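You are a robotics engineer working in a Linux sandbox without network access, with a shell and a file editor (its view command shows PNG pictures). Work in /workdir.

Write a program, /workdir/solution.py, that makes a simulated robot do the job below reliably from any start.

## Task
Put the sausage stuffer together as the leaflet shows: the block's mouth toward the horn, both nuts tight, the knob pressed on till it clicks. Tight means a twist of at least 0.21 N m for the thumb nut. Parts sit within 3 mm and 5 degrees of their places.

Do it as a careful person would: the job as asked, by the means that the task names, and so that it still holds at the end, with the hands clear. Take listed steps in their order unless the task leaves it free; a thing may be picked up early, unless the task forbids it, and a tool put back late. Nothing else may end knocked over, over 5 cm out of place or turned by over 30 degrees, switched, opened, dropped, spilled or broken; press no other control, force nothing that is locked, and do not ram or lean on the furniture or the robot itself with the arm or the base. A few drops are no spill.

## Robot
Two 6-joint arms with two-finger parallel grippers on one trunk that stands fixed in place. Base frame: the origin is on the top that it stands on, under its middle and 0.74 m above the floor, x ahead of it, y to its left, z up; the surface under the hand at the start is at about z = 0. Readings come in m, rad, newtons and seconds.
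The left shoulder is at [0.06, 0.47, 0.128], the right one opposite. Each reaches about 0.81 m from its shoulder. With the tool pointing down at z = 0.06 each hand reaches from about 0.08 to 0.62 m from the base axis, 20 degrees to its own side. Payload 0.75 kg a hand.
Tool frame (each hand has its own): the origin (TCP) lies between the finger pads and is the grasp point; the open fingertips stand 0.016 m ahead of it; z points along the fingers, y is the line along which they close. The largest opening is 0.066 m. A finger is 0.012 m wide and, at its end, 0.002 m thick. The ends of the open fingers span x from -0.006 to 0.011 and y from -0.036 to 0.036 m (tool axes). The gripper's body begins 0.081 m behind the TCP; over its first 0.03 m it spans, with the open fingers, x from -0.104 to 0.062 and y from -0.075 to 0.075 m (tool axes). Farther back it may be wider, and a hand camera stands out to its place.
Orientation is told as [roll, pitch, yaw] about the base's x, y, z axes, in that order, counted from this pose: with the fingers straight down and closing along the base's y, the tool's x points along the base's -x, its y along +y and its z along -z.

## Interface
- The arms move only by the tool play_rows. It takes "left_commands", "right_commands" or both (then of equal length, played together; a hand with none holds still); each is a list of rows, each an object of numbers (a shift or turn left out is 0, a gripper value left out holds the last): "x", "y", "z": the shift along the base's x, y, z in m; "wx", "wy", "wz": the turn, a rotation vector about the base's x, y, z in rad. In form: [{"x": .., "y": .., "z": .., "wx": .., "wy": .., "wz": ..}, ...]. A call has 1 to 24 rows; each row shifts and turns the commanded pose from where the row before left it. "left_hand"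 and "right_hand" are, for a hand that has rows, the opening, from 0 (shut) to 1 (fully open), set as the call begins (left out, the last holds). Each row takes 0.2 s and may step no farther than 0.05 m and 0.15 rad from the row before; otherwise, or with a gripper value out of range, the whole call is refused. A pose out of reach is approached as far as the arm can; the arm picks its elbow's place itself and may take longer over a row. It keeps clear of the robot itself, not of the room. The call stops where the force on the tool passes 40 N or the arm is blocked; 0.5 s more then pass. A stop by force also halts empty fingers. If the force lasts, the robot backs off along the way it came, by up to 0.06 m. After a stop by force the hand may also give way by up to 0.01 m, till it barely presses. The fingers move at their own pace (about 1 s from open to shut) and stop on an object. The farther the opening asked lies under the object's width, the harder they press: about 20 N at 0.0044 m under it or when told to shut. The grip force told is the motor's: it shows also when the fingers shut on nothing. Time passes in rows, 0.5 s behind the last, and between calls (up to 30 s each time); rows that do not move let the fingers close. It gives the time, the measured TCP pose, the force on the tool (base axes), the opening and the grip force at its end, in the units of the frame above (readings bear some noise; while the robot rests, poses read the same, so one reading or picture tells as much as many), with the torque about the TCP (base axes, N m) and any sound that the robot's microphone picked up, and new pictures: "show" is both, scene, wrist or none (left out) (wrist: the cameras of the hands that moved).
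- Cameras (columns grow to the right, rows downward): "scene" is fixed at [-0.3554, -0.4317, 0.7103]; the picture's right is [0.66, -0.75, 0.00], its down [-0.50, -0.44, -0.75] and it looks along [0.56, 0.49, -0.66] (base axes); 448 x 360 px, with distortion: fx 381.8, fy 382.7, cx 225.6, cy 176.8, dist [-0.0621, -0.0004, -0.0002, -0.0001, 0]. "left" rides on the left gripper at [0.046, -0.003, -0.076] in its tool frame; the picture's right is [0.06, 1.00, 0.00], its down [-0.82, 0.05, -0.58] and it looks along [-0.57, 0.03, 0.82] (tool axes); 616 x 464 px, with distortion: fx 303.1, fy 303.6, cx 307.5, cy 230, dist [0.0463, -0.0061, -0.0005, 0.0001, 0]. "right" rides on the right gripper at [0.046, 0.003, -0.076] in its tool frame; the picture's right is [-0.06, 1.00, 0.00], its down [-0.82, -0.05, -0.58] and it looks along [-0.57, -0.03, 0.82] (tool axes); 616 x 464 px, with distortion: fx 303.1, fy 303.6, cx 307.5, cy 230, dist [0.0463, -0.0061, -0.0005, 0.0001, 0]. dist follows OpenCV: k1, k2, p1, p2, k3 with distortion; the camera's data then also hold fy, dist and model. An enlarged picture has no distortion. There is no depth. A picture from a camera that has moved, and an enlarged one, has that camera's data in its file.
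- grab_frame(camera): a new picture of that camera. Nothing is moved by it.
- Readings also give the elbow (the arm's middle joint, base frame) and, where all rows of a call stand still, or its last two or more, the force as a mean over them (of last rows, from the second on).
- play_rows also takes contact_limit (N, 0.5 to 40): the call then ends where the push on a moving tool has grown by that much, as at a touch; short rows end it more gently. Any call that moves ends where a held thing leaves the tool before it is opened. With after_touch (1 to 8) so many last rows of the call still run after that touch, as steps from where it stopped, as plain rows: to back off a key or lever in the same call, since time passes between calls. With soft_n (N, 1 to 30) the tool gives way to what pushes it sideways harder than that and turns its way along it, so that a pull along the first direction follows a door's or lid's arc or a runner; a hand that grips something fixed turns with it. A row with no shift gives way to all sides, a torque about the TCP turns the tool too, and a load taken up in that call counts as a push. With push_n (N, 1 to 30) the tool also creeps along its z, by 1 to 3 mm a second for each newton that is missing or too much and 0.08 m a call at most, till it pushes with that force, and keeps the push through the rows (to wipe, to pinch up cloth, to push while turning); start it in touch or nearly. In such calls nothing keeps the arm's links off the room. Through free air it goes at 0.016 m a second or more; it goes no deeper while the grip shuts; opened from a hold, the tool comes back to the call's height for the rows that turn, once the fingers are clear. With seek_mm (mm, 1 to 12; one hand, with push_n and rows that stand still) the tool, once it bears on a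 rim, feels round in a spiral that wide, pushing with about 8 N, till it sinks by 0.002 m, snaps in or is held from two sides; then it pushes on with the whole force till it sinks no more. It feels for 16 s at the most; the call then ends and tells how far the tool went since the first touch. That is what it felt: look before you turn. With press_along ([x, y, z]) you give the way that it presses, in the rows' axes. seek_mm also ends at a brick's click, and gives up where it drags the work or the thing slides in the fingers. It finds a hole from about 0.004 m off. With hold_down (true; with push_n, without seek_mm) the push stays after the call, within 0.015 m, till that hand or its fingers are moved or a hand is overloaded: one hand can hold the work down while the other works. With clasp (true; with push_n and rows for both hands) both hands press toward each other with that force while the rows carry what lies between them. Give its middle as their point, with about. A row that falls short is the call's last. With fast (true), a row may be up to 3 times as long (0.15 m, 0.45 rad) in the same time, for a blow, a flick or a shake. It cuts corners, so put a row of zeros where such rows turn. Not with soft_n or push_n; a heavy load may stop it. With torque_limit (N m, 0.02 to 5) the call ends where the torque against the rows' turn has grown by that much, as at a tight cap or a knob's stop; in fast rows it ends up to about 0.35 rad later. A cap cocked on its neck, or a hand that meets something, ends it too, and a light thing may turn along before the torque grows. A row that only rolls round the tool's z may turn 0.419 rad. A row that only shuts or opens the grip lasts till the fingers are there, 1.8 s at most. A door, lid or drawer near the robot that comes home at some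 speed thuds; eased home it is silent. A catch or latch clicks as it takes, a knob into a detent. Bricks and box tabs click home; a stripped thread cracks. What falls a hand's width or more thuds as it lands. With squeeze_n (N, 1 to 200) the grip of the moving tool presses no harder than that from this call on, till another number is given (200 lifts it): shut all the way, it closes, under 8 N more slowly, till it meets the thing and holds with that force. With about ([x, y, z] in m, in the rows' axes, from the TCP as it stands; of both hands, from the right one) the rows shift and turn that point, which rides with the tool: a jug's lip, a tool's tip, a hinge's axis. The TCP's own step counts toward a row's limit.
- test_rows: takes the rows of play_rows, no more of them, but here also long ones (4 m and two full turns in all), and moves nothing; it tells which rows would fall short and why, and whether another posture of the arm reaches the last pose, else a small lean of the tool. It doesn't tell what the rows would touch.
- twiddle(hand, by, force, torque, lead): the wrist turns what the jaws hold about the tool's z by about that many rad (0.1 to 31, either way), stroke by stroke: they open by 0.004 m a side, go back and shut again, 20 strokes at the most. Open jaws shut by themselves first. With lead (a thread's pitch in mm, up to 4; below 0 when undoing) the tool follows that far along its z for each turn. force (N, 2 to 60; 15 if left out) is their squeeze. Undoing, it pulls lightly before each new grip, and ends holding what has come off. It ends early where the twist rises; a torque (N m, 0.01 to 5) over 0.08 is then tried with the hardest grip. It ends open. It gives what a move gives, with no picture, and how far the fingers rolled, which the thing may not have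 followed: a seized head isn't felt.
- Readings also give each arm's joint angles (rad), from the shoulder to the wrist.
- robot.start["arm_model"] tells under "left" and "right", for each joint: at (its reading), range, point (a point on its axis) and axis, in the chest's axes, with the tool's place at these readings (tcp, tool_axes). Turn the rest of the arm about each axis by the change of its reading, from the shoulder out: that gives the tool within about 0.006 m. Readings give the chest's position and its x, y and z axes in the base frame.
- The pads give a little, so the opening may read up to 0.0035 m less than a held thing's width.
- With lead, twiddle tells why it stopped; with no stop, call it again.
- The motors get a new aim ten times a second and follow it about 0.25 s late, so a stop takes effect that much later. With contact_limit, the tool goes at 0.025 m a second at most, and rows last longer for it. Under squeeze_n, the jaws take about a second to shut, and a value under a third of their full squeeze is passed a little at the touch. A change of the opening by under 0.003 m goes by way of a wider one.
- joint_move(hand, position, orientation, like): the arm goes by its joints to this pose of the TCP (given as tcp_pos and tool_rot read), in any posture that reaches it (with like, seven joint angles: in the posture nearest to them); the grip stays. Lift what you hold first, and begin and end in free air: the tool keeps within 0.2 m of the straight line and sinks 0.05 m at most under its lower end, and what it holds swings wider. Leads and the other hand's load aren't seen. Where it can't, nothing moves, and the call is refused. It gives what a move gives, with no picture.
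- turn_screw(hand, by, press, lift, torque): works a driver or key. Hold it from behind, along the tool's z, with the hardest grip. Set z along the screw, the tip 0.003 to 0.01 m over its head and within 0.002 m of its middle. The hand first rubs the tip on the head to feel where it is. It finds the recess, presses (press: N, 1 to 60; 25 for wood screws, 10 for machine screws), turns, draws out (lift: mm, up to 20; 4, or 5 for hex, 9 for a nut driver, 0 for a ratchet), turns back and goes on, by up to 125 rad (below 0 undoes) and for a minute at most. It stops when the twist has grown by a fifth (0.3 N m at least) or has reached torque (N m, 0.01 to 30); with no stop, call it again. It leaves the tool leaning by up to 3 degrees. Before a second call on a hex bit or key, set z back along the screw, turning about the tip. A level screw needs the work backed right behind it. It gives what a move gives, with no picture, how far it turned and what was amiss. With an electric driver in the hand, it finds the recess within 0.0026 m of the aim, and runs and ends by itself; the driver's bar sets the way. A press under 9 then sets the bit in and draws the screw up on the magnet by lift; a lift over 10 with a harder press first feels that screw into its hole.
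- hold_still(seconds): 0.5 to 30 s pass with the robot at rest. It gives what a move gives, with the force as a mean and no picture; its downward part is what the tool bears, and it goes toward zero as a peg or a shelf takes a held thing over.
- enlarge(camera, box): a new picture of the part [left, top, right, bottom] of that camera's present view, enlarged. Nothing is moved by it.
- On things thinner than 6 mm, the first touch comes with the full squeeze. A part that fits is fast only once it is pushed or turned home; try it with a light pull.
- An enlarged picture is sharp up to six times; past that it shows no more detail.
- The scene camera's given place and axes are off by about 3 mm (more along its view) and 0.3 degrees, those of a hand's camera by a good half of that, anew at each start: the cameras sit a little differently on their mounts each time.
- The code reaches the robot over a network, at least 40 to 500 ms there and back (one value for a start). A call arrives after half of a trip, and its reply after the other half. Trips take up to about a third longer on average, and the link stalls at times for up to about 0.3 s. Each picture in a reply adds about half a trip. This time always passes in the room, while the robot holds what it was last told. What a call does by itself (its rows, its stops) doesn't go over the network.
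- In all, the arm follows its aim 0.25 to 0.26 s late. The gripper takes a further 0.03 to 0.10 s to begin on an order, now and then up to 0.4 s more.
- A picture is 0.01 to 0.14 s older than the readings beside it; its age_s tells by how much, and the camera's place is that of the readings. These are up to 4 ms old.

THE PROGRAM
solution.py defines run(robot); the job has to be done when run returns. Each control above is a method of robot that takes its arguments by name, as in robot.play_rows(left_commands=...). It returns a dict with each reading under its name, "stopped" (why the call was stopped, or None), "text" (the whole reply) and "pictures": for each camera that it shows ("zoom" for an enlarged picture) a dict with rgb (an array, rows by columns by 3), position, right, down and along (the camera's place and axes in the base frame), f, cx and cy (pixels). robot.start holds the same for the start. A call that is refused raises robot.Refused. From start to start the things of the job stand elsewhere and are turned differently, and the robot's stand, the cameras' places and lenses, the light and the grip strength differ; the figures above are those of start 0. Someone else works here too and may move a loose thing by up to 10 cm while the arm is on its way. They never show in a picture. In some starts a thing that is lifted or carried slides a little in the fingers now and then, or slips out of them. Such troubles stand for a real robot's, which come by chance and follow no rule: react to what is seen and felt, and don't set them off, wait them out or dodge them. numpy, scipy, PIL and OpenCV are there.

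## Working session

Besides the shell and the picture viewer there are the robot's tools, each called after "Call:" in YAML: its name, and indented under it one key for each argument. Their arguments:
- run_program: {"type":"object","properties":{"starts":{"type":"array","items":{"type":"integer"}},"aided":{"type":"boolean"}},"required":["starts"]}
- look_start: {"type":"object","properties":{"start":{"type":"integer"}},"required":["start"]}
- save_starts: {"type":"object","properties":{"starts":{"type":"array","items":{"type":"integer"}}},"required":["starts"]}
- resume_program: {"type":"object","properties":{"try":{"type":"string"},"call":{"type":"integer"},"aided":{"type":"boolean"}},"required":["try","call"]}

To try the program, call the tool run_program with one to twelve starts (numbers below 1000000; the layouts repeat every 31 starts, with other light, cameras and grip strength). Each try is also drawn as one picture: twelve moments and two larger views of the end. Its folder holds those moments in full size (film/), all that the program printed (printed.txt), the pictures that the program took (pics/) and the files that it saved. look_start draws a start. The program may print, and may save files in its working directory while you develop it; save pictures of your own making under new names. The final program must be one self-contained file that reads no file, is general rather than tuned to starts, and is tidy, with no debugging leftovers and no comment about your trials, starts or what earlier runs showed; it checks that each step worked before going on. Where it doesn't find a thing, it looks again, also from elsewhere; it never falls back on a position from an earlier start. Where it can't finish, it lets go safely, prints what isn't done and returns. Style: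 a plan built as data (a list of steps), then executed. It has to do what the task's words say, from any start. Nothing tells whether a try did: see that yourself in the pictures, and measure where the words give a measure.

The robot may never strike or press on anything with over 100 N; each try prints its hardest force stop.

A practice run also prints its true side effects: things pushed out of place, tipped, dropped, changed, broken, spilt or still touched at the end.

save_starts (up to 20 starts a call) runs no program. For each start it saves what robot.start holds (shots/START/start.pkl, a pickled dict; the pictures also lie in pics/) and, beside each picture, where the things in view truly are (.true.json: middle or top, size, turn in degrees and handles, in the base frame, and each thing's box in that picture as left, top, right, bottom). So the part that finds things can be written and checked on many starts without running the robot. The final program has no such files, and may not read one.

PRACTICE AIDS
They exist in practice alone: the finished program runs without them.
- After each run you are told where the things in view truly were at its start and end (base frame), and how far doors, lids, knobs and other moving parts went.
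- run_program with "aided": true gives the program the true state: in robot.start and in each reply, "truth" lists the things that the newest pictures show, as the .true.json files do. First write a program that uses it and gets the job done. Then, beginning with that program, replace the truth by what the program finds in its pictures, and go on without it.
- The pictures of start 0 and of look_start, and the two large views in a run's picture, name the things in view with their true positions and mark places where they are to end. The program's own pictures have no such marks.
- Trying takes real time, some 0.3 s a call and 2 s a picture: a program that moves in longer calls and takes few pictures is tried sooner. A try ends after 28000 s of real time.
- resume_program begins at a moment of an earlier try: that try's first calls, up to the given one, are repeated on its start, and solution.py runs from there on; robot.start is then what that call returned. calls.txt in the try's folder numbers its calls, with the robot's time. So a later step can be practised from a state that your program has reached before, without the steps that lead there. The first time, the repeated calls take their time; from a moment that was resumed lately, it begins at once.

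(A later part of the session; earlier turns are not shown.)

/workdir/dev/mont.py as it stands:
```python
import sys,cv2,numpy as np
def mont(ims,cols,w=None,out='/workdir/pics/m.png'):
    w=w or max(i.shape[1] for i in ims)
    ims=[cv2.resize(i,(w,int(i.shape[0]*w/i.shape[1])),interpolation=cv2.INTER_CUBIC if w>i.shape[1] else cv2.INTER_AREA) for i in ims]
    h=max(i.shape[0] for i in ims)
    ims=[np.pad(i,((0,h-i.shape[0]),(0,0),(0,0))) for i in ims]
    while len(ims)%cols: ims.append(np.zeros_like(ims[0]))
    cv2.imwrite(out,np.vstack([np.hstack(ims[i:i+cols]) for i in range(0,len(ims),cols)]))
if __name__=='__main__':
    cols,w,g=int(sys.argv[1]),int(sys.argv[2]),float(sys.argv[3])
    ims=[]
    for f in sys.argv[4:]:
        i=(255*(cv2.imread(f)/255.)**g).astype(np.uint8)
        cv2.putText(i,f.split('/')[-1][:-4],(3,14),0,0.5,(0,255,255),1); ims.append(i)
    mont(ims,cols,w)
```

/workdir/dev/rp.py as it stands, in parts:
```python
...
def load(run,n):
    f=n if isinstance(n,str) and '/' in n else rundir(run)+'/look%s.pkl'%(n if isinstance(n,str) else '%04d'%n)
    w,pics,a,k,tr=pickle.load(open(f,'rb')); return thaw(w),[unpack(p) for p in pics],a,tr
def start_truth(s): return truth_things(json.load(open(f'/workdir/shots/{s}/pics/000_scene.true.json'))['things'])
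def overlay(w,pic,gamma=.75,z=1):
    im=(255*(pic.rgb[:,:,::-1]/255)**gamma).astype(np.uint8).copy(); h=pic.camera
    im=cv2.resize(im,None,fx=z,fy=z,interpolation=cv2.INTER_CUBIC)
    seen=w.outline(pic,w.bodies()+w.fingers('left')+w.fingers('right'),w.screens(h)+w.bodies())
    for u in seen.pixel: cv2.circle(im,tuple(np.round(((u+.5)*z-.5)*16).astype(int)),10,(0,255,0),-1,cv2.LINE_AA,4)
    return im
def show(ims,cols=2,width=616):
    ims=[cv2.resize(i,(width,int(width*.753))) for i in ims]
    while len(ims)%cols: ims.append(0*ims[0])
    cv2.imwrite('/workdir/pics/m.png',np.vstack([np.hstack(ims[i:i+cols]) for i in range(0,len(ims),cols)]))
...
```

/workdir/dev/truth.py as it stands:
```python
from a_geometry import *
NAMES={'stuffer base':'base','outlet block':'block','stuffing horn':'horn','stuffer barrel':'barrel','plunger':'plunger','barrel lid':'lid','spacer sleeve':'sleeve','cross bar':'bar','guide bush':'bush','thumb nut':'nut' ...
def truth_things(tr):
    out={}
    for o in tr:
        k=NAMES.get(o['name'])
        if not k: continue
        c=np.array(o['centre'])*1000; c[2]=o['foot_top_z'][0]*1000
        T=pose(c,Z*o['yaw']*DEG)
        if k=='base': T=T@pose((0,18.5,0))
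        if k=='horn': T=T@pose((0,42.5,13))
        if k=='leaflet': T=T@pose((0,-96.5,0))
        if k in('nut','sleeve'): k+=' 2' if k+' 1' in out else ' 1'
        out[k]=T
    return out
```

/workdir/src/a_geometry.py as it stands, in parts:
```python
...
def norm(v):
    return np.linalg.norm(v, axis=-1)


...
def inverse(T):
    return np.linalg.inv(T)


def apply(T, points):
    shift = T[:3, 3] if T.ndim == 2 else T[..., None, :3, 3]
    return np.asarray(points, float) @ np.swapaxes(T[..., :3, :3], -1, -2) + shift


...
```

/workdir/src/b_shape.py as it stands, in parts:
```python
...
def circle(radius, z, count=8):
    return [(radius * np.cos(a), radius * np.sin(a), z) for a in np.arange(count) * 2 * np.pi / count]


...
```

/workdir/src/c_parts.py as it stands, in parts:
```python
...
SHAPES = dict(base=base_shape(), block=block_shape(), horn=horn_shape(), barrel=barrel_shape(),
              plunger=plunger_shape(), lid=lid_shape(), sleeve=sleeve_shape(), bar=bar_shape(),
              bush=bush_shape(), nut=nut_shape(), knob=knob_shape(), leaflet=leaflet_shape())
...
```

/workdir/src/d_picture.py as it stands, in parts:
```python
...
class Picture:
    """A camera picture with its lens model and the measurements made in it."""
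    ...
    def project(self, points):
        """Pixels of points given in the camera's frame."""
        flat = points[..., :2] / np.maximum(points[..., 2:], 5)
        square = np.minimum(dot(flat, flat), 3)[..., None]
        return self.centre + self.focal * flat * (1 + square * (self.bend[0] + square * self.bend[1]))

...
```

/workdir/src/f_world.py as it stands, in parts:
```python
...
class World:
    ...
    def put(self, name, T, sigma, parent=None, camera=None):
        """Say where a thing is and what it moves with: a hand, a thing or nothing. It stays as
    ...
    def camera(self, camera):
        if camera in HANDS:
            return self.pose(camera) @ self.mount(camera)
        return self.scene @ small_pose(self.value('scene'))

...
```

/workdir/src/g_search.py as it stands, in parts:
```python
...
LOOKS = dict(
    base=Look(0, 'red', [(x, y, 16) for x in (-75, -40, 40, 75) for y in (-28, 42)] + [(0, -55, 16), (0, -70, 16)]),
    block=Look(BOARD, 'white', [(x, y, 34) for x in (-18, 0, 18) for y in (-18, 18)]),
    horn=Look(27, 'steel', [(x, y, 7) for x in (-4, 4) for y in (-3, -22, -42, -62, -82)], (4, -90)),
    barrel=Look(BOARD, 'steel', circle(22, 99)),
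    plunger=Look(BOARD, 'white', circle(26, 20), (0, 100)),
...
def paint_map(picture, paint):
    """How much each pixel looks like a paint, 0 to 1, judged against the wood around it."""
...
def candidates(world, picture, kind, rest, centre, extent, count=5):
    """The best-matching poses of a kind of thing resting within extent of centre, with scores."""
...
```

```bash
cd /workdir && python3 - <<'E'
import json,glob
for f in sorted(glob.glob('shots/*/pics/000_scene.json'),key=lambda f:int(f.split('/')[1])):
    j=json.load(open(f)); s=int(f.split('/')[1]); print(s,s%31,j['position'],j['along'],j['f'])
seen=set()
for f in sorted(glob.glob('runs/*/pics/000_scene.json')):
    j=json.load(open(f)); s=f.split('/')[1].split('start')[-1]
    if s in seen: continue
    seen.add(s); print('run',s,int(s.split('_')[0])%31 if s.split('_')[0].isdigit() else '',j['position'],j['f'])
E
cat > dev/t163.py <<'E'
from rp import *
from PIL import Image
st=pickle.load(open('/workdir/shots/163/start.pkl','rb')); w=World(st); tr=start_truth(163)
for n in ('001','005','009','013'):
    d=json.load(open(f'/workdir/runs/027_start163/pics/{n}_scene.json')); d['rgb']=np.array(Image.open(f'/workdir/runs/027_start163/pics/{n}_scene.png').convert('RGB'))
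    p=Picture('scene',d)
    for k in ('base','leaflet'):
        print(n,k,[(round(s,2),T[:2,3].round()) for s,T in candidates(w,p,k,np.eye(4),260*X,260)])
print({k:v[:3,3] for k,v in tr.items()})
E
cd dev; python3 t163.py
```

```text
0 0 [-0.3554, -0.4317, 0.7103] [0.5601, 0.4945, -0.6647] 381.8
1 1 [-0.428, -0.6528, 0.9952] [0.4591, 0.5283, -0.7142] 454.7
2 2 [-0.2121, -0.4119, 0.8407] [0.3918, 0.4403, -0.8079] 377.2
3 3 [-0.2313, -0.4233, 0.8114] [0.4933, 0.39, -0.7775] 442.9
4 4 [-0.4936, 0.7113, 0.9543] [0.5079, -0.5531, -0.6604] 454.7
5 5 [-0.2576, 0.5205, 0.7531] [0.4032, -0.5758, -0.7112] 365.1
6 6 [-0.1966, -0.4544, 0.791] [0.389, 0.5048, -0.7706] 389.0
7 7 [-0.3112, 0.5959, 0.6122] [0.5022, -0.6445, -0.5766] 393.3
8 8 [-0.1896, -0.5588, 0.7455] [0.4029, 0.6124, -0.6802] 382.4
9 9 [-0.4763, -0.7668, 0.835] [0.4931, 0.641, -0.5881] 454.7
10 10 [-0.1983, -0.4668, 0.779] [0.3794, 0.5172, -0.7671] 411.3
11 11 [-0.4772, -0.7414, 0.8718] [0.4889, 0.6178, -0.6159] 454.7
12 12 [-0.2315, -0.5294, 0.7367] [0.475, 0.5454, -0.6906] 454.7
13 13 [-0.2049, -0.4866, 0.7587] [0.3886, 0.5401, -0.7465] 426.5
14 14 [-0.1932, -0.407, 0.8491] [0.3679, 0.4419, -0.8182] 395.0
15 15 [-0.2622, -0.5441, 1.156] [0.2983, 0.4353, -0.8494] 454.7
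16 16 [-0.3207, 0.4892, 0.737] [0.4948, -0.5334, -0.686] 377.9
17 17 [-0.0535, -0.4156, 0.8798] [0.2216, 0.4466, -0.8669] 406.9
18 18 [-0.2365, 0.4755, 0.8144] [0.4325, -0.502, -0.7489] 351.6
19 19 [-0.5827, -0.6959, 0.7829] [0.5975, 0.5927, -0.5402] 454.7
163 8 [-0.7378, -0.779, 1.2768] [0.5236, 0.4767, -0.7061] 454.7
run 0 0 [-0.3554, -0.4317, 0.7103] 381.8
run 10 10 [-0.1983, -0.4668, 0.779] 411.3
run 6 6 [-0.1966, -0.4544, 0.791] 389.0
run 9 9 [-0.4763, -0.7668, 0.835] 454.7
run 1 1 [-0.428, -0.6528, 0.9952] 454.7
run 2 2 [-0.2121, -0.4119, 0.8407] 377.2
run 3 3 [-0.2313, -0.4233, 0.8114] 442.9
run 4 4 [-0.4936, 0.7113, 0.9543] 454.7
run 5 5 [-0.2576, 0.5205, 0.7531] 365.1
run 11 11 [-0.4772, -0.7414, 0.8718] 454.7
run 12 12 [-0.2315, -0.5294, 0.7367] 454.7
run 13 13 [-0.2049, -0.4866, 0.7587] 426.5
run 14 14 [-0.1932, -0.407, 0.8491] 395.0
run 15 15 [-0.2622, -0.5441, 1.156] 454.7
run 7 7 [-0.3112, 0.5959, 0.6122] 393.3
run 8 8 [-0.1896, -0.5588, 0.7455] 382.4
run 16 16 [-0.3207, 0.4892, 0.737] 377.9
run 17 17 [-0.0535, -0.4156, 0.8798] 406.9
run 18 18 [-0.2365, 0.4755, 0.8144] 351.6
run 19 19 [-0.5827, -0.6959, 0.7829] 454.7
run 33 2 [-0.2025, -0.3154, 0.9445] 373.8
run 36 5 [-0.2219, -0.6083, 0.6294] 423.6
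run 37 6 [-0.1295, -0.4722, 0.8115] 407.6
run 38 7 [-0.0936, -0.435, 0.8752] 381.4
run 43 12 [-0.1886, -0.4583, 0.8103] 393.1
run 47 16 [-0.4668, 0.6312, 1.0121] 454.7
run 128 4 [-0.3904, -0.7875, 0.8883] 454.7
run 163 8 [-0.7378, -0.779, 1.2768] 454.7
run 195 9 [-0.3166, -0.5623, 1.1838] 454.7
run 227 10 [-0.2567, -0.5836, 0.6106] 426.2
run 259 11 [-0.1882, -0.4208, 0.8968] 338.5
run 292 13 [-0.3214, 0.5506, 0.6459] 386.8
run 324 14 [-0.2637, -0.4505, 0.7511] 454.7
run 356 15 [-0.2262, -0.4573, 0.7704] 452.7
run 390 18 [-0.1241, -0.397, 0.8729] 419.6
run 62 0 [-0.1193, -0.4275, 0.8599] 374.8
run 63 1 [-0.2392, -0.3218, 0.8622] 420.2
run 96 3 [-0.2803, -0.5141, 0.7102] 423.0
001 base [(0.64, array([177.0, 11.0])), (0.43, array([191.0, 17.0])), (0.38, array([174.0, 14.0])), (0.37, array([176.0, 32.0]))]
001 leaflet []
005 base [(0.66, array([177.0, 11.0])), (0.44, array([189.0, 16.0])), (0.38, array([179.0, 16.0])), (0.37, array([176.0, 32.0]))]
005 leaflet []
009 base [(0.66, array([177.0, 11.0])), (0.43, array([192.0, 17.0])), (0.38, array([178.0, 17.0])), (0.37, array([176.0, 32.0]))]
009 leaflet []
013 base [(0.65, array([177.0, 11.0])), (0.43, array([191.0, 17.0])), (0.38, array([174.0, 14.0])), (0.38, array([176.0, 32.0])), (0.37, array([178.0, 5.0]))]
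013 leaflet []
{'base': array([180.4, 14.7, 0.0]), 'block': array([75.0, 215.0, 10.0]), 'horn': array([57.7, -188.5, 27.0]), 'barrel': array([202.0, 325.0, 10.0]), 'plunger': array([202.0, 215.0, 10.0]), 'lid': array([80.0, 325.0, 10.0]), 'sleeve 1': array([236.0, -165.0, 10.0]), 'sleeve 2': array([234.0, -230.0, 10.0]), 'bar': array([113.0, -238.0, 18.0]), 'bush': array([233.0, -300.0, 10.0]), 'nut 1': array([176.0, -164.0, 10.0]), 'nut 2': array([174.0, -229.0, 10.0]), 'knob': array([170.0, -299.0, 10.0]), 'leaflet': array([303.6, 131.1, 0.0])}
```

```bash
cd /workdir && sed -n 80,400p src/f_world.py
```

```text
        self.mounts, self.q, self.width, self.seen_at = {}, {}, {}, {}
        for hand in HANDS:
            self.mounts[hand] = (inverse(read_pose(start, hand))
                                 @ Picture(hand, start['pictures'][hand]).told)
            for key, sigma in self.ARM_ERRORS.items():
                self.reset((hand, key), np.array(sigma))
        self.floor, self.missing, self.fallen = HIGH, {}, set()
        self.note(start)

    # The state

    def reset(self, key, sigma):
        if key not in self.slots:
            self.slots[key] = slice(len(self.x), len(self.x) + 6)
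            self.x, self.P = np.pad(self.x, (0, 6)), np.pad(self.P, (0, 6))
        self.fade(key, 0, sigma)

    def fade(self, key, kept, sigma):
        slot = self.slots[key]
        self.x[slot] *= kept
        self.P[slot] *= kept
        self.P[:, slot] *= kept
        self.P[slot, slot] += np.diag(np.square(sigma))

    def value(self, *key):
        return self.x[self.slots[key if len(key) > 1 else key[0]]]

    def put(self, name, T, sigma, parent=None, camera=None):
        """Say where a thing is and what it moves with: a hand, a thing or nothing. It stays as
        doubtful as it was, or as the camera that newly saw it on the table, and by sigma more."""
        if name not in self.slots:
            self.reset(name, np.zeros(6))
        thing, slot = self.things.setdefault(name, Thing(name)), self.slots[name]
        here = inverse(twists(pose(T[:3, 3])))
        doubt = np.diag([1, 1, 0, 0, 0, 1]) @ here @ self.camera_sway(camera) if camera else here @ self.sway(name)
        thing.parent, thing.anchor, self.x[slot] = parent, inverse(self.pose(parent)) @ T, 0
        A = self.freedom(name) @ (doubt - here @ self.sway(parent))
        self.P[slot] = A @ self.P
        self.P[:, slot] = self.P @ A.T
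        self.loosen(name, sigma)

    def lose(self, name, fallen=False):
        self.missing[name] = self.middle(name)
        self.fallen |= {name} if fallen else set()
        del self.things[name]

    def freedom(self, name):
        """Takes a shift and a turn from base axes to a thing's own, less the turn that doesn't show."""
        own, spindle = np.kron(np.eye(2), self.pose(name)[:3, :3].T), self.things[name].shape.spindle
        return own if spindle is None else np.diag(np.r_[1, 1, 1, 1 - spindle]) @ own

    def loosen(self, name, sigma, pivot=None):
        """Allow that a thing has shifted, and turned about a pivot, by about sigma in base axes."""
        lever = np.zeros(3) if pivot is None else pivot - self.pose(name)[:3, 3]
        root = self.freedom(name) @ twists(pose(lever)) * sigma
        self.P[self.slots[name], self.slots[name]] += root @ root.T

    def note(self, reading):
        for hand in HANDS:
            self.q[hand] = self.chains[hand].solve(read_pose(reading, hand))
            self.width[hand] = 1000 * reading[hand + '_grip_width']

    # True poses, and how they vary with the state

    def load(self, hand, q):
        """Rough torque of the arm's weight on each joint, in N m."""
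        T, points, axes = self.chains[hand].links(q)
        shoulder, elbow, wrist = (points[..., [i], :] for i in (1, 2, 4))
        masses = ((1, .8, (shoulder + 2 * elbow) / 3), (2, .75, .4 * elbow + .6 * wrist),
                  (5, .8, apply(T, [(-10, 0, -105)])))
        return sum(.00981 * mass * (np.arange(6) <= link) * np.cross(at - points, axes)[..., 2]
                   for link, mass, at in masses)

    def true_angles(self, hand, q):
        return (q + self.value(hand, 'offset') + self.value(hand, 'play')
                + self.value(hand, 'gain') * q + self.value(hand, 'sag') * self.load(hand, q))

    def tool(self, hand, q):
        return (small_pose(self.value(hand, 'foot'))
                @ self.chains[hand].forward(self.true_angles(hand, q)))

    def angles_for(self, hand, T):
        """The readings of the joints that truly bring the tool to T."""
        true = self.chains[hand].solve(inverse(small_pose(self.value(hand, 'foot'))) @ T)
        q = true - self.value(hand, 'offset')
        for _ in range(2):
            q = q + true - self.true_angles(hand, q)
        return q

    def pose(self, name):
        if name is None:
            return np.eye(4)
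        if name in HANDS:
            return self.tool(name, self.q[name])
        thing = self.things[name]
        return self.pose(thing.parent) @ thing.anchor @ small_pose(self.value(name))

    def middle(self, name):
        return apply(self.pose(name), self.things[name].shape.middle)

    def sway(self, name):
        """The base-frame twist of a hand or thing for a change of each state."""
        J = np.zeros((6, len(self.x)))
        if name in HANDS:
            q = self.q[name]
            joints = self.chains[name].twists(self.true_angles(name, q))
            for key, factor in (('offset', 1), ('play', 1), ('gain', q), ('sag', self.load(name, q))):
                J[:, self.slots[name, key]] = joints * factor
            J[:, self.slots[name, 'foot']] = np.eye(6)
        elif name is not None:
            J = self.sway(self.things[name].parent)
            J[:, self.slots[name]] = twists(self.pose(name))
        return J

    def mount(self, hand):
        return self.mounts[hand] @ small_pose(self.value(hand, 'mount'))

    def camera(self, camera):
        if camera in HANDS:
            return self.pose(camera) @ self.mount(camera)
        return self.scene @ small_pose(self.value('scene'))

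    def camera_sway(self, camera):
        J = self.sway(camera if camera in HANDS else None)
        J[:, self.slots[(camera, 'mount') if camera in HANDS else 'scene']] = twists(self.camera(camera))
        return J

    # What a camera should see

    def fingers(self, hand):
        T = self.pose(hand)
        return [(hand, FINGERS[side], T @ pose(side * self.width[hand] / 2 * Y)) for side in (-1, 1)]

    def limbs(self, hand):
        _, points, _ = self.chains[hand].links(self.true_angles(hand, self.q[hand]))
        out = [(hand, PALM, self.pose(hand))]
        for start, end in ((points[1], points[2]), (points[2], points[4])):
            out.append((hand, LIMB, pose(start, swing(Z, end - start))))
        return out

    def bodies(self, names=None):
        return [(name, self.things[name].shape, self.pose(name))
                for name in (self.things if names is None else names)]

    def screens(self, camera):
        """The parts of the robot that may hide things from a camera."""
        out = [(None, TRUNK, np.eye(4))]
        for hand in HANDS:
            out += self.fingers(hand) + (self.limbs(hand) if hand != camera else [])
        return out

    def outline(self, picture, bodies, screens, clip=True):
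        C = self.camera(picture.camera)
        eye, pieces = C[:3, 3], []
        for name, shape, T in bodies:
            index, points, outward, tone = shape.outline(apply(inverse(T), eye))
            pieces.append((np.full(len(index), name, object), apply(T, points), outward @ T[:3, :3].T,
                           shape.samples[index, 3:6] @ T[:3, :3].T, shape.samples[index, 13], tone))
        owner, point, outward, tangent, length, tone = map(np.concatenate, zip(*pieces))
        local = apply(inverse(C), point)
        pixel = picture.project(local)
        along, out = (10 * (picture.project(local + .1 * way @ C[:3, :3]) - pixel)
                      for way in (tangent, outward))
        normal = unit(along[:, ::-1] * [1, -1])
        normal *= np.sign(dot(normal, out))[:, None]
        seen = Outline(owner=owner, point=point, local=local, pixel=pixel, normal=normal, tone=tone,
                       weight=np.minimum(1, np.linalg.norm(along, axis=1) * length / 4))
        if clip:
            seen = seen[picture.inside(pixel, 5) & (local[:, 2] > 20)]
        for name, shape, T in screens:
            own = seen.owner == name
            slack = np.where(own, 4, -2) if name in (None, *HANDS) else np.where(own, .25, -.6)
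            seen = seen[~shape.hides(apply(inverse(T), eye), apply(inverse(T), seen.point), slack)]
        return seen

    def slopes(self, picture, seen):
        """How far each sample moves along its normal in the picture for a change of each state."""
        pull = np.stack([100 * dot(picture.project(seen.local + .01 * axis) - seen.pixel, seen.normal)
                         for axis in np.eye(3)], axis=1) @ self.camera(picture.camera)[:3, :3].T
        lever = np.hstack([pull, np.cross(seen.point, pull)])
        H = -lever @ self.camera_sway(picture.camera)
        for name in set(seen.owner):
            H[seen.owner == name] += lever[seen.owner == name] @ self.sway(name)
        return H

    # Learning from a picture

    def admit(self, picture):
        """Take a hand's joint angles from its picture; its play renews as it travels."""
        hand = picture.camera
        if hand in HANDS:
            q = self.chains[hand].solve(picture.told @ inverse(self.mounts[hand]))
            kept = .9 * np.exp(-np.linalg.norm(q - self.seen_at.get(hand, q)) / .5)
            self.fade((hand, 'play'), kept, np.sqrt(1 - kept ** 2) * np.array(self.ARM_ERRORS['play']))
            self.q[hand] = self.seen_at[hand] = q

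    def correct(self, prior, H, residual, weight):
        """One Gauss-Newton step from the prior state; gives the covariance that goes with it."""
        information = H.T @ (H * weight[:, None])
        after = np.linalg.solve(np.eye(len(prior)) + self.P @ information, self.P)
        self.x = prior + after @ (H.T @ (weight * (residual + H @ (self.x - prior))))
        return (after + after.T) / 2

    def match(self, picture, names, shrink, reach):
        """Pair the outlines with the picture's edges. Gives slopes, offsets and weights for a fit."""
        hand = picture.camera
        empty = hand in HANDS and self.width[hand] > 25 and not self.held(hand)
        bodies = self.bodies(names) + (self.fingers(hand) if empty else [])
        seen = self.outline(picture, bodies, self.screens(hand) + self.bodies()) if bodies else []
        if len(seen) == 0:
            return np.zeros((0, len(self.x))), np.zeros(0), np.zeros(0)
        H = self.slopes(picture, seen)
        noise = np.hypot(.6, .2 * picture.focal[0] / seen.local[:, 2])
        doubt = np.minimum(3 * np.sqrt(np.abs(dot(H @ self.P, H))), reach * noise)
        span = np.maximum(shrink * doubt, 3 * noise)
        offsets, strengths = picture.edges(seen.pixel, seen.normal, seen.tone, span)
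        best = np.argmax(strengths * np.exp(-1.4 * (offsets / span[:, None]) ** 2), axis=1)
        offset, strength = (a[np.arange(len(best)), best] for a in (offsets, strengths))
        trust = seen.weight * strength / (1 + (offset / (.4 * span)) ** 2) ** 2
        hit = seen.weight * np.minimum(1, 2 * strength) * np.exp(-.5 * (offset / (1.3 * noise)) ** 4)
        for name in set(seen.owner):
            own = seen.owner == name
            size = seen.weight[own].sum()
            trust[own] /= 1 + trust[own].sum() / 40
            picture.fits[name] = Fit(hit[own].sum() / size, size)
        return H, offset, trust / (.6 * span) ** 2

    def align(self, pictures, names, reach=14):
        """Fit the state to the things named for each picture; gives the covariance after the fit."""
        prior = self.x.copy()
        for shrink in (1, .75, .5, .3, .15, 0):
            matches = [self.match(picture, some, shrink, reach) for picture, some in zip(pictures, names)]
            after = self.correct(prior, *map(np.concatenate, zip(*matches)))
        return after

    def observe(self, pictures):
        """Learn from pictures, leaving out the things that they don't show where expected. A hand
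        whose whole picture fits poorly is allowed more play."""
        prior = self.x.copy()
        names = [name for name in self.things if name != 'leaflet']
        after = self.align(pictures, [names] * len(pictures))
        for picture in pictures:
            if picture.camera in HANDS and share_of([picture], names, unseen=1) < .45:
                self.x = prior.copy()
                self.fade((picture.camera, 'play'), 1, 4 * np.array(self.ARM_ERRORS['play']))
                after = self.align(pictures, [names] * len(pictures))
        shown = [[name for name in names if name in picture.fits] for picture in pictures]
        good = [[name for name in some if picture.fits[name].share > .35]
                for picture, some in zip(pictures, shown)]
        if good != shown:
            self.x = prior
            after = self.align(pictures, good)
        self.P = after

    def held(self, hand):
        return next((name for name, thing in self.things.items() if thing.parent == hand), None)

    def relate(self, camera, name, T, sigma):
        """Take it as measured that a thing has the pose T in a camera's frame; gives the covariance."""
        prior = self.x.copy()
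        for _ in range(4):
            own = self.pose(name)
            J = inverse(twists(pose(own[:3, 3]))) @ (self.sway(name) - self.camera_sway(camera))
            after = self.correct(prior, J, difference(self.camera(camera) @ T, own), sigma ** -2)
        return after

    def orient(self, picture, name):
        """Find a hand camera's pose from a thing, or from the hand's fingers, when it may be far off."""
        def judge(draws, scale):
            pixels = picture.project(apply(inverse(moved(C, draws @ root.T)), seen.point))
            return picture.agreement(pixels, seen.normal, seen.tone, round(12 * scale ** .55, 1)).mean(1)

        bodies = self.fingers(name) if name in HANDS else self.bodies([name])
        seen = self.outline(picture, bodies, bodies).thinned(160)
        if len(seen):
            C = self.camera(picture.camera)
            J = inverse(twists(pose(C[:3, 3]))) @ (self.camera_sway(picture.camera) - self.sway(name))
            least = spread(.2, .2, .02, .02) if name in HANDS else spread(3, 3, .1, .5)
            root = np.linalg.cholesky(J @ self.P @ J.T + np.diag(least ** 2))
            found = moved(C, root @ narrow(judge, 12000)[0])
            self.relate(picture.camera, name, inverse(found) @ self.pose(name), spread(.1, .1, .02, .02))

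    def seek(self, pictures, name, sigma, pivot):
        """Find a thing that may have shifted, and turned about a pivot, by some sigma; gives a score."""
        def shifted(draws):
            return moved(pose(pivot), draws * sigma) @ pose(-pivot)

        def judge(draws, scale):
            motion, scores = shifted(draws), []
            for picture, seen in views:
                pixels = picture.project(apply(inverse(self.camera(picture.camera)) @ motion, seen.point))
                blur = .4 * sigma[:3].mean() * scale ** .55 * picture.focal[0] / seen.local[:, 2].mean()
                scores.append(picture.agreement(pixels, seen.normal, seen.tone, max(1, round(blur))))
            return np.hstack(scores).mean(1)

        views = [(picture, self.outline(picture, self.bodies([name]), self.screens(picture.camera) + self.bodies()))
                 for picture in pictures]
        views = [(picture, seen.thinned(90)) for picture, seen in views if seen.weight.sum() > 10]
        best, score = narrow(judge, 4000) if views else (None, 0.)
        if score > .3:
            T, spindle, camera = self.pose(name), self.things[name].shape.spindle, views[0][0].camera
            found = shifted(best) @ T
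            if spindle is not None:
                found = moved(T, np.r_[found[:3, 3] - T[:3, 3], swing(T[:3, :3] @ spindle, found[:3, :3] @ spindle)])
            self.loosen(name, 1.5 * sigma, pivot)
            self.P = self.relate(camera, name, inverse(self.camera(camera)) @ found, spread(.5, .7, .7, .7))
            self.loosen(name, np.minimum(sigma, spread(.6, .8, 1, 1)), pivot)
        return score
```

```bash
cd /workdir && cat > dev/t163.py <<'E'
from rp import *
from PIL import Image
st=pickle.load(open('/workdir/shots/163/start.pkl','rb')); w=World(st); tr=start_truth(163)
n='009'
d=json.load(open(f'/workdir/runs/027_start163/pics/{n}_scene.json')); d['rgb']=np.array(Image.open(f'/workdir/runs/027_start163/pics/{n}_scene.png').convert('RGB'))
p=Picture('scene',d)
m=paint_map(p,'white'); im=cv2.cvtColor((255*m).astype(np.uint8),cv2.COLOR_GRAY2BGR)
for k in ('base','leaflet'): w.put(k,tr[k],np.zeros(6))
px=p.project(apply(inverse(w.camera('scene'))@tr['leaflet'],LOOKS['leaflet'].spots))
ov=overlay(w,p,1,2)
for u in px: cv2.circle(im,tuple(u.round().astype(int)),1,(0,0,255),-1); cv2.circle(ov,tuple((2*u).round().astype(int)),2,(0,0,255),-1)
show([ov,im],2,750)
print([t for t in json.load(open('/workdir/shots/163/pics/000_scene.true.json'))['things'] if 'leaf' in json.dumps(t)])
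print([t for t in json.load(open('/workdir/shots/8/pics/000_scene.true.json'))['things'] if 'leaf' in json.dumps(t)])
E
cd dev; rm -f ../pics/m.png; python3 t163.py; grep -n "leaflet" ../src/*.py
```

```text
[{'name': 'sausage stuffer leaflet', 'centre': [0.4, 0.126, 0.133], 'size': [0.42, 0.193, 0.265], 'yaw': -93.0, 'tilt': 0, 'foot_top_z': [0.0, 0.265], 'box': [200, 72, 303, 187]}]
[{'name': 'sausage stuffer leaflet', 'centre': [0.4, 0.126, 0.133], 'size': [0.42, 0.193, 0.265], 'yaw': -93.0, 'tilt': 0, 'foot_top_z': [0.0, 0.265], 'box': [203, 43, 343, 211]}]
../src/a_geometry.py:1:"""Put the sausage stuffer together as its leaflet shows.
../src/c_parts.py:149:def leaflet_shape():
../src/c_parts.py:194:              bush=bush_shape(), nut=nut_shape(), knob=knob_shape(), leaflet=leaflet_shape())
../src/f_world.py:319:        names = [name for name in self.things if name != 'leaflet']
../src/g_search.py:28:    leaflet=Look(0, 'white', [(x, .5 * s, .866 * s) for x in (-203, 203) for s in (20, 150, 280)]
../src/g_search.py:108:    for _, shape, T in world.screens(picture.camera) + world.bodies(set(world.things) - {'base', 'leaflet'}):
../src/j_cell.py:59:        """Find the base, and the leaflet as an obstacle, with the scene camera."""
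../src/j_cell.py:64:                     for kind in ('base', 'leaflet') if kind == 'base' or kind not in world.things}
```

View /workdir/pics/m.png

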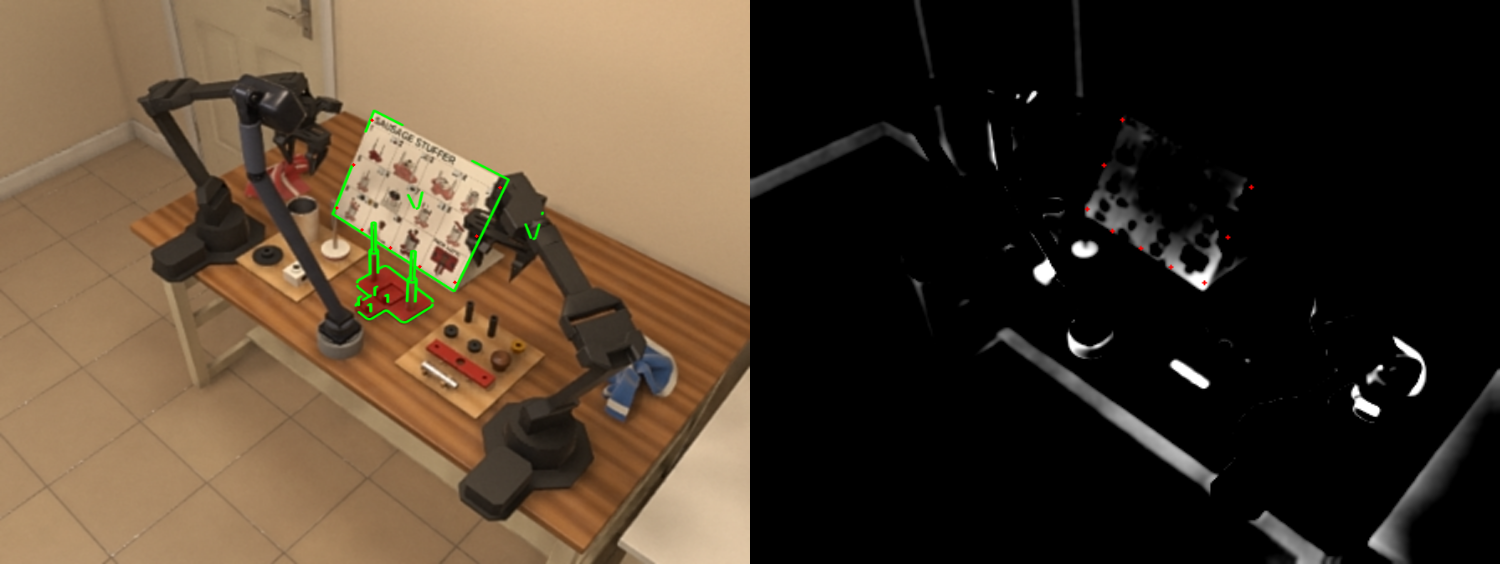

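Call:
save_starts:
  starts: [403,404,405,406,407,408,409,410,411,412,413,414,415,416,417,418,419,420,421,422]

```text
shots/403: start.pkl, pics/000_scene.true.json, pics/000_right.true.json, pics/000_left.true.json
shots/404: start.pkl, pics/000_scene.true.json, pics/000_right.true.json, pics/000_left.true.json
shots/405: start.pkl, pics/000_scene.true.json, pics/000_right.true.json, pics/000_left.true.json
shots/406: start.pkl, pics/000_scene.true.json, pics/000_right.true.json, pics/000_left.true.json
shots/407: start.pkl, pics/000_scene.true.json, pics/000_right.true.json, pics/000_left.true.json
shots/408: start.pkl, pics/000_scene.true.json, pics/000_right.true.json, pics/000_left.true.json
shots/409: start.pkl, pics/000_scene.true.json, pics/000_right.true.json, pics/000_left.true.json
shots/410: start.pkl, pics/000_scene.true.json, pics/000_right.true.json, pics/000_left.true.json
shots/411: start.pkl, pics/000_scene.true.json, pics/000_right.true.json, pics/000_left.true.json
shots/412: start.pkl, pics/000_scene.true.json, pics/000_right.true.json, pics/000_left.true.json
shots/413: start.pkl, pics/000_scene.true.json, pics/000_right.true.json, pics/000_left.true.json
shots/414: start.pkl, pics/000_scene.true.json, pics/000_right.true.json, pics/000_left.true.json
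shots/415: start.pkl, pics/000_scene.true.json, pics/000_right.true.json, pics/000_left.true.json
shots/416: start.pkl, pics/000_scene.true.json, pics/000_right.true.json, pics/000_left.true.json
shots/417: start.pkl, pics/000_scene.true.json, pics/000_right.true.json, pics/000_left.true.json
shots/418: start.pkl, pics/000_scene.true.json, pics/000_right.true.json, pics/000_left.true.json
shots/419: start.pkl, pics/000_scene.true.json, pics/000_right.true.json, pics/000_left.true.json
shots/420: start.pkl, pics/000_scene.true.json, pics/000_right.true.json, pics/000_left.true.json
shots/421: start.pkl, pics/000_scene.true.json, pics/000_right.true.json, pics/000_left.true.json
shots/422: start.pkl, pics/000_scene.true.json, pics/000_right.true.json, pics/000_left.true.json
```

Call:
save_starts:
  starts: [434,435,436,437,438,439,440,441,442,443,444,445,446,447,448,449,450,451,452,453]

```text
shots/434: start.pkl, pics/000_scene.true.json, pics/000_right.true.json, pics/000_left.true.json
shots/435: start.pkl, pics/000_scene.true.json, pics/000_right.true.json, pics/000_left.true.json
shots/436: start.pkl, pics/000_scene.true.json, pics/000_right.true.json, pics/000_left.true.json
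shots/437: start.pkl, pics/000_scene.true.json, pics/000_right.true.json, pics/000_left.true.json
shots/438: start.pkl, pics/000_scene.true.json, pics/000_right.true.json, pics/000_left.true.json
shots/439: start.pkl, pics/000_scene.true.json, pics/000_right.true.json, pics/000_left.true.json
shots/440: start.pkl, pics/000_scene.true.json, pics/000_right.true.json, pics/000_left.true.json
shots/441: start.pkl, pics/000_scene.true.json, pics/000_right.true.json, pics/000_left.true.json
shots/442: start.pkl, pics/000_scene.true.json, pics/000_right.true.json, pics/000_left.true.json
shots/443: start.pkl, pics/000_scene.true.json, pics/000_right.true.json, pics/000_left.true.json
shots/444: start.pkl, pics/000_scene.true.json, pics/000_right.true.json, pics/000_left.true.json
shots/445: start.pkl, pics/000_scene.true.json, pics/000_right.true.json, pics/000_left.true.json
shots/446: start.pkl, pics/000_scene.true.json, pics/000_right.true.json, pics/000_left.true.json
shots/447: start.pkl, pics/000_scene.true.json, pics/000_right.true.json, pics/000_left.true.json
shots/448: start.pkl, pics/000_scene.true.json, pics/000_right.true.json, pics/000_left.true.json
shots/449: start.pkl, pics/000_scene.true.json, pics/000_right.true.json, pics/000_left.true.json
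shots/450: start.pkl, pics/000_scene.true.json, pics/000_right.true.json, pics/000_left.true.json
shots/451: start.pkl, pics/000_scene.true.json, pics/000_right.true.json, pics/000_left.true.json
shots/452: start.pkl, pics/000_scene.true.json, pics/000_right.true.json, pics/000_left.true.json
shots/453: start.pkl, pics/000_scene.true.json, pics/000_right.true.json, pics/000_left.true.json
```

Call:
save_starts:
  starts: [465,466,467,468,469,470,471,472,473,474,475,476,477,478,479,480,481,482,483,484]

```text
shots/465: start.pkl, pics/000_scene.true.json, pics/000_right.true.json, pics/000_left.true.json
shots/466: start.pkl, pics/000_scene.true.json, pics/000_right.true.json, pics/000_left.true.json
shots/467: start.pkl, pics/000_scene.true.json, pics/000_right.true.json, pics/000_left.true.json
shots/468: start.pkl, pics/000_scene.true.json, pics/000_right.true.json, pics/000_left.true.json
shots/469: start.pkl, pics/000_scene.true.json, pics/000_right.true.json, pics/000_left.true.json
shots/470: start.pkl, pics/000_scene.true.json, pics/000_right.true.json, pics/000_left.true.json
shots/471: start.pkl, pics/000_scene.true.json, pics/000_right.true.json, pics/000_left.true.json
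shots/472: start.pkl, pics/000_scene.true.json, pics/000_right.true.json, pics/000_left.true.json
shots/473: start.pkl, pics/000_scene.true.json, pics/000_right.true.json, pics/000_left.true.json
shots/474: start.pkl, pics/000_scene.true.json, pics/000_right.true.json, pics/000_left.true.json
shots/475: start.pkl, pics/000_scene.true.json, pics/000_right.true.json, pics/000_left.true.json
shots/476: start.pkl, pics/000_scene.true.json, pics/000_right.true.json, pics/000_left.true.json
shots/477: start.pkl, pics/000_scene.true.json, pics/000_right.true.json, pics/000_left.true.json
shots/478: start.pkl, pics/000_scene.true.json, pics/000_right.true.json, pics/000_left.true.json
shots/479: start.pkl, pics/000_scene.true.json, pics/000_right.true.json, pics/000_left.true.json
shots/480: start.pkl, pics/000_scene.true.json, pics/000_right.true.json, pics/000_left.true.json
shots/481: start.pkl, pics/000_scene.true.json, pics/000_right.true.json, pics/000_left.true.json
shots/482: start.pkl, pics/000_scene.true.json, pics/000_right.true.json, pics/000_left.true.json
shots/483: start.pkl, pics/000_scene.true.json, pics/000_right.true.json, pics/000_left.true.json
shots/484: start.pkl, pics/000_scene.true.json, pics/000_right.true.json, pics/000_left.true.json
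```

Call:
save_starts:
  starts: [496,497,498,499,500,501,502,503,504,505,506,507,508,509,510,511,512,513,514,515]

```text
shots/496: start.pkl, pics/000_scene.true.json, pics/000_right.true.json, pics/000_left.true.json
shots/497: start.pkl, pics/000_scene.true.json, pics/000_right.true.json, pics/000_left.true.json
shots/498: start.pkl, pics/000_scene.true.json, pics/000_right.true.json, pics/000_left.true.json
shots/499: start.pkl, pics/000_scene.true.json, pics/000_right.true.json, pics/000_left.true.json
shots/500: start.pkl, pics/000_scene.true.json, pics/000_right.true.json, pics/000_left.true.json
shots/501: start.pkl, pics/000_scene.true.json, pics/000_right.true.json, pics/000_left.true.json
shots/502: start.pkl, pics/000_scene.true.json, pics/000_right.true.json, pics/000_left.true.json
shots/503: start.pkl, pics/000_scene.true.json, pics/000_right.true.json, pics/000_left.true.json
shots/504: start.pkl, pics/000_scene.true.json, pics/000_right.true.json, pics/000_left.true.json
shots/505: start.pkl, pics/000_scene.true.json, pics/000_right.true.json, pics/000_left.true.json
shots/506: start.pkl, pics/000_scene.true.json, pics/000_right.true.json, pics/000_left.true.json
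shots/507: start.pkl, pics/000_scene.true.json, pics/000_right.true.json, pics/000_left.true.json
shots/508: start.pkl, pics/000_scene.true.json, pics/000_right.true.json, pics/000_left.true.json
shots/509: start.pkl, pics/000_scene.true.json, pics/000_right.true.json, pics/000_left.true.json
shots/510: start.pkl, pics/000_scene.true.json, pics/000_right.true.json, pics/000_left.true.json
shots/511: start.pkl, pics/000_scene.true.json, pics/000_right.true.json, pics/000_left.true.json
shots/512: start.pkl, pics/000_scene.true.json, pics/000_right.true.json, pics/000_left.true.json
shots/513: start.pkl, pics/000_scene.true.json, pics/000_right.true.json, pics/000_left.true.json
shots/514: start.pkl, pics/000_scene.true.json, pics/000_right.true.json, pics/000_left.true.json
shots/515: start.pkl, pics/000_scene.true.json, pics/000_right.true.json, pics/000_left.true.json
```

Call:
save_starts:
  starts: [527,528,529,530,531,532,533,534,535,536,537,538,539,540,541,542,543,544,545,546]

```text
shots/527: start.pkl, pics/000_scene.true.json, pics/000_right.true.json, pics/000_left.true.json
shots/528: start.pkl, pics/000_scene.true.json, pics/000_right.true.json, pics/000_left.true.json
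shots/529: start.pkl, pics/000_scene.true.json, pics/000_right.true.json, pics/000_left.true.json
shots/530: start.pkl, pics/000_scene.true.json, pics/000_right.true.json, pics/000_left.true.json
shots/531: start.pkl, pics/000_scene.true.json, pics/000_right.true.json, pics/000_left.true.json
shots/532: start.pkl, pics/000_scene.true.json, pics/000_right.true.json, pics/000_left.true.json
shots/533: start.pkl, pics/000_scene.true.json, pics/000_right.true.json, pics/000_left.true.json
shots/534: start.pkl, pics/000_scene.true.json, pics/000_right.true.json, pics/000_left.true.json
shots/535: start.pkl, pics/000_scene.true.json, pics/000_right.true.json, pics/000_left.true.json
shots/536: start.pkl, pics/000_scene.true.json, pics/000_right.true.json, pics/000_left.true.json
shots/537: start.pkl, pics/000_scene.true.json, pics/000_right.true.json, pics/000_left.true.json
shots/538: start.pkl, pics/000_scene.true.json, pics/000_right.true.json, pics/000_left.true.json
shots/539: start.pkl, pics/000_scene.true.json, pics/000_right.true.json, pics/000_left.true.json
shots/540: start.pkl, pics/000_scene.true.json, pics/000_right.true.json, pics/000_left.true.json
shots/541: start.pkl, pics/000_scene.true.json, pics/000_right.true.json, pics/000_left.true.json
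shots/542: start.pkl, pics/000_scene.true.json, pics/000_right.true.json, pics/000_left.true.json
shots/543: start.pkl, pics/000_scene.true.json, pics/000_right.true.json, pics/000_left.true.json
shots/544: start.pkl, pics/000_scene.true.json, pics/000_right.true.json, pics/000_left.true.json
shots/545: start.pkl, pics/000_scene.true.json, pics/000_right.true.json, pics/000_left.true.json
shots/546: start.pkl, pics/000_scene.true.json, pics/000_right.true.json, pics/000_left.true.json
```

```bash
cd /workdir; sed -n 140,200p src/c_parts.py; grep -n "TONES\|ANY" src/b_shape.py src/a_geometry.py
```

```text
    shape.ring(AXIS, 16, .5, (0, -1), (1, 0), ANY)
    shape.ring(AXIS, 21.85, 22.5, (.7, -1), (1, 0), ANY)
    shape.ring(AXIS, 17.85, 32, (.8, 1), (1, 0), ANY, rounding=4)
    shape.ring(AXIS, 12, 41.3, (0, 1), (1, 1), ANY)
    shape.hole(6.5, .5, ANY, up=-1)
    shape.bodies += [Cylinder(AXIS, 16, .5, 38), Cylinder(AXIS, 21.6, 22.5, 32), Cylinder(AXIS, 12, 38, 41.3)]
    return shape


def leaflet_shape():
    sheet, slope = Shape(), turned(X, -30 * DEG)
    sheet.brick((-210, 210), (0, 2), (0, 305), WHITE)
    shape = Shape(2 * np.pi)
    shape.include(sheet, slope)
    shape.bodies.append(Hull([*apply(slope, sheet.bodies[0].corners), (-210, 300, 0), (210, 300, 0)]))
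    return shape


def trunk_shape():
    shape = Shape()
    shape.bodies = [Cylinder(AXIS, 46, 0, 45), Cylinder(AXIS, 38, 45, 85),
                    Hull([(x + 24 * np.cos(angle), 24 * np.sin(angle), z)
                          for x, z in ((3, 60), (-170, 620)) for angle in np.arange(8) * 45 * DEG])]
    shape.bodies += [Cylinder((60, y), radius, 0, top)
                     for y in (-470, 470) for radius, top in ((112, 15), (64, 125), (50, 150))]
    return shape


def finger_shape(side):
    """One finger in tool axes, with the inner face of its tip at y = 0."""
    shape, flip = Shape(), np.array([1, side, 1])
    shape.line(flip * (-2, .17, 14), flip * (-23.13, 5.95, -45), -side * Y, -X, DARK)
    shape.line(flip * (-1, -.13, 16), flip * (6, -.13, 16), -side * Y, Z, DARK)
    shape.line(flip * (8.73, 4.3, 14), flip * (16.36, 18.19, -22), unit(X + .25 * Z), side * Y, DARK)
    sections = (((-2, 8), (0, 3), 16), ((-14, 17), (3.7, 18), -22), ((-23, 24), (5.5, 24), -46),
                ((-23, 24), (5.5, 25), -70))
    shape.bodies = [Hull([flip * (x, y, z) for xs, ys, z in sections for x in xs for y in ys]),
                    Hull([flip * (21 + 9.5 * np.cos(angle), y, 9.5 * np.sin(angle) - 40)
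                          for y in (5, 24) for angle in np.arange(8) * 45 * DEG])]
    return shape


def palm_shape():
    """Rail, motor, wrist, bracket and camera of a gripper, in tool axes."""
    shape = Shape(grain=11)
    shape.bodies = [box((-17, 21), (-75, 75), (-98, -68)), box((-31, 35), (-30, 30), (-100, -90)),
                    box((-28, 28), (-22, 22), (-150, -98)), box((-30, 30), (-30, 30), (-225, -150)),
                    box((-104, -58), (-24, 24), (-148, -100)), box((-60, -28), (-15, 15), (-142, -118)),
                    box((20, 62), (-10, 10), (-93, -72))]
    return shape


SHAPES = dict(base=base_shape(), block=block_shape(), horn=horn_shape(), barrel=barrel_shape(),
              plunger=plunger_shape(), lid=lid_shape(), sleeve=sleeve_shape(), bar=bar_shape(),
              bush=bush_shape(), nut=nut_shape(), knob=knob_shape(), leaflet=leaflet_shape())
TRUNK, PALM = trunk_shape(), palm_shape()
FINGERS = {side: finger_shape(side) for side in (-1, 1)}
LIMB, LIMB_RADIUS, TABLE = Shape(), 32, Shape()
LIMB.bodies.append(Cylinder(AXIS, LIMB_RADIUS, -10, 310))
TABLE.bodies.append(box((-1000, 1000), (-1000, 1000), (-1000, 0)))

src/b_shape.py:7:ANY, RED, DARK, WHITE, LIGHT = range(5)
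src/b_shape.py:10:TONES = np.array([[0, 0, 0], [1, -1, 0], [-.9, 0, .2], [-.5, 0, 1], [.7, 0, 0]])
src/b_shape.py:154:        self.flanks(at, (radius, low), (radius, high - bevel), ANY)
src/b_shape.py:155:        self.ring(at, radius, high - bevel, (1, 1), (1, 0), ANY)
src/b_shape.py:156:        self.ring(at, radius - bevel, high, (0, 1), (1, 1), ANY)
src/b_shape.py:194:        tone = np.where((facing == 2) & (rows[:, 14] != LIGHT), ANY, rows[:, 14]).astype(int)
```

```bash
cd /workdir && cat > dev/lb.py <<'E'
from rp import *
from multiprocessing import Pool
def one(s):
    st=pickle.load(open(f'/workdir/shots/{s}/start.pkl','rb')); w=World(st); tr=start_truth(s%31)
    p=Picture('scene',st['pictures']['scene']); out=[]
    for k in sys.argv[1].split(','):
        t=time.process_time(); c=candidates(w,p,k,np.eye(4),260*X,260); t=time.process_time()-t
        err=lambda T: norm(apply(T,SHAPES[k].samples[:,:3])-apply(tr[k],SHAPES[k].samples[:,:3])).max()
        good=[sc for sc,T in c if err(T)<(20 if k=='base' else 30)]; bad=[sc for sc,T in c if err(T)>=(20 if k=='base' else 30)]
        out.append((max(good,default=0),max(bad,default=0),err(c[0][1]) if c else -1,t))
    return s,norm(w.scene[:3,3]-[200,0,0])/p.focal[0],out
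starts=[int(a) for a in sys.argv[2:]] or sorted(int(d.split('/')[-1]) for d in glob.glob('/workdir/shots/*'))
res=Pool(2).map(one,starts)
for i,k in enumerate(sys.argv[1].split(',')):
    print(k,'good percentiles',(100*np.percentile([r[2][i][0] for r in res],[0,5,25,50,100])).round(),'bad',(100*np.percentile([r[2][i][1] for r in res],[50,75,95,100])).round(),'err',np.percentile([r[2][i][2] for r in res],[50,90,100]),'cpu',np.percentile([r[2][i][3] for r in res],[50,100]))
    for r in sorted(res,key=lambda r:r[2][i][0])[:10]: print('  ',r[0],'mm/px %.1f'%r[1],'good %.2f bad %.2f err %.0f t %.1f'%r[2][i])
    print('  worst bad:',[(r[0],round(r[2][i][0],2),round(r[2][i][1],2)) for r in sorted(res,key=lambda r:-r[2][i][1])[:5]])
print(sorted((round(r[1],1),r[0]) for r in res)[-10:])
E
cd dev; time python3 lb.py base,leaflet
```

```text
base good percentiles [0.0 64.0 68.0 71.0 78.0] bad [42.0 43.0 46.0 64.0] err [6.6 10.8 20.5] cpu [1.5 2.5]
   539 mm/px 3.8 good 0.00 bad 0.64 err 20 t 1.8
   440 mm/px 3.0 good 0.62 bad 0.42 err 7 t 1.3
   540 mm/px 3.2 good 0.62 bad 0.42 err 8 t 1.1
   510 mm/px 3.0 good 0.63 bad 0.39 err 5 t 1.5
   446 mm/px 2.2 good 0.63 bad 0.44 err 8 t 1.5
   498 mm/px 3.9 good 0.63 bad 0.39 err 3 t 1.6
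   538 mm/px 2.8 good 0.64 bad 0.40 err 2 t 1.4
   405 mm/px 3.1 good 0.64 bad 0.42 err 9 t 1.5
   467 mm/px 3.1 good 0.64 bad 0.40 err 10 t 1.3
   163 mm/px 3.9 good 0.64 bad 0.43 err 9 t 1.8
  worst bad: [(539, 0, 0.64), (545, 0.69, 0.47), (497, 0.7, 0.46), (415, 0.74, 0.46), (468, 0.73, 0.46)]
leaflet good percentiles [0.0 55.0 72.0 77.0 91.0] bad [45.0 49.0 54.0 58.0] err [9.3 15.5 502.3] cpu [1.6 3.4]
   163 mm/px 3.9 good 0.00 bad 0.19 err 501 t 0.2
   437 mm/px 2.4 good 0.00 bad 0.51 err 419 t 2.0
   484 mm/px 3.8 good 0.00 bad 0.21 err 502 t 0.2
   498 mm/px 3.9 good 0.00 bad 0.00 err -1 t 0.1
   539 mm/px 3.8 good 0.00 bad 0.39 err 30 t 0.2
   545 mm/px 2.3 good 0.00 bad 0.51 err 439 t 1.7
   407 mm/px 2.4 good 0.55 bad 0.35 err 11 t 1.3
   470 mm/px 2.5 good 0.56 bad 0.48 err 12 t 0.6
   5 mm/px 2.8 good 0.59 bad 0.44 err 10 t 0.5
   9 mm/px 2.9 good 0.60 bad 0.50 err 16 t 2.0
  worst bad: [(449, 0.69, 0.58), (503, 0.77, 0.57), (410, 0.87, 0.56), (469, 0.71, 0.56), (451, 0.84, 0.55)]
[(np.float64(3.1), 447), (np.float64(3.1), 451), (np.float64(3.1), 467), (np.float64(3.1), 528), (np.float64(3.2), 441), (np.float64(3.2), 540), (np.float64(3.8), 484), (np.float64(3.8), 539), (np.float64(3.9), 163), (np.float64(3.9), 498)]
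real	3m20.798s
user	6m9.101s
sys	0m1.269s
```

```bash
cd /workdir && rm -f pics/m.png && for s in 437 545 407 470 484 498 539 449 503; do cp shots/$s/pics/000_scene.png /tmp/s$s.png; done; python3 dev/mont.py 3 520 1 /tmp/s{437,545,407,470,484,498,539,449,503}.png
```

```text
(no output)
```

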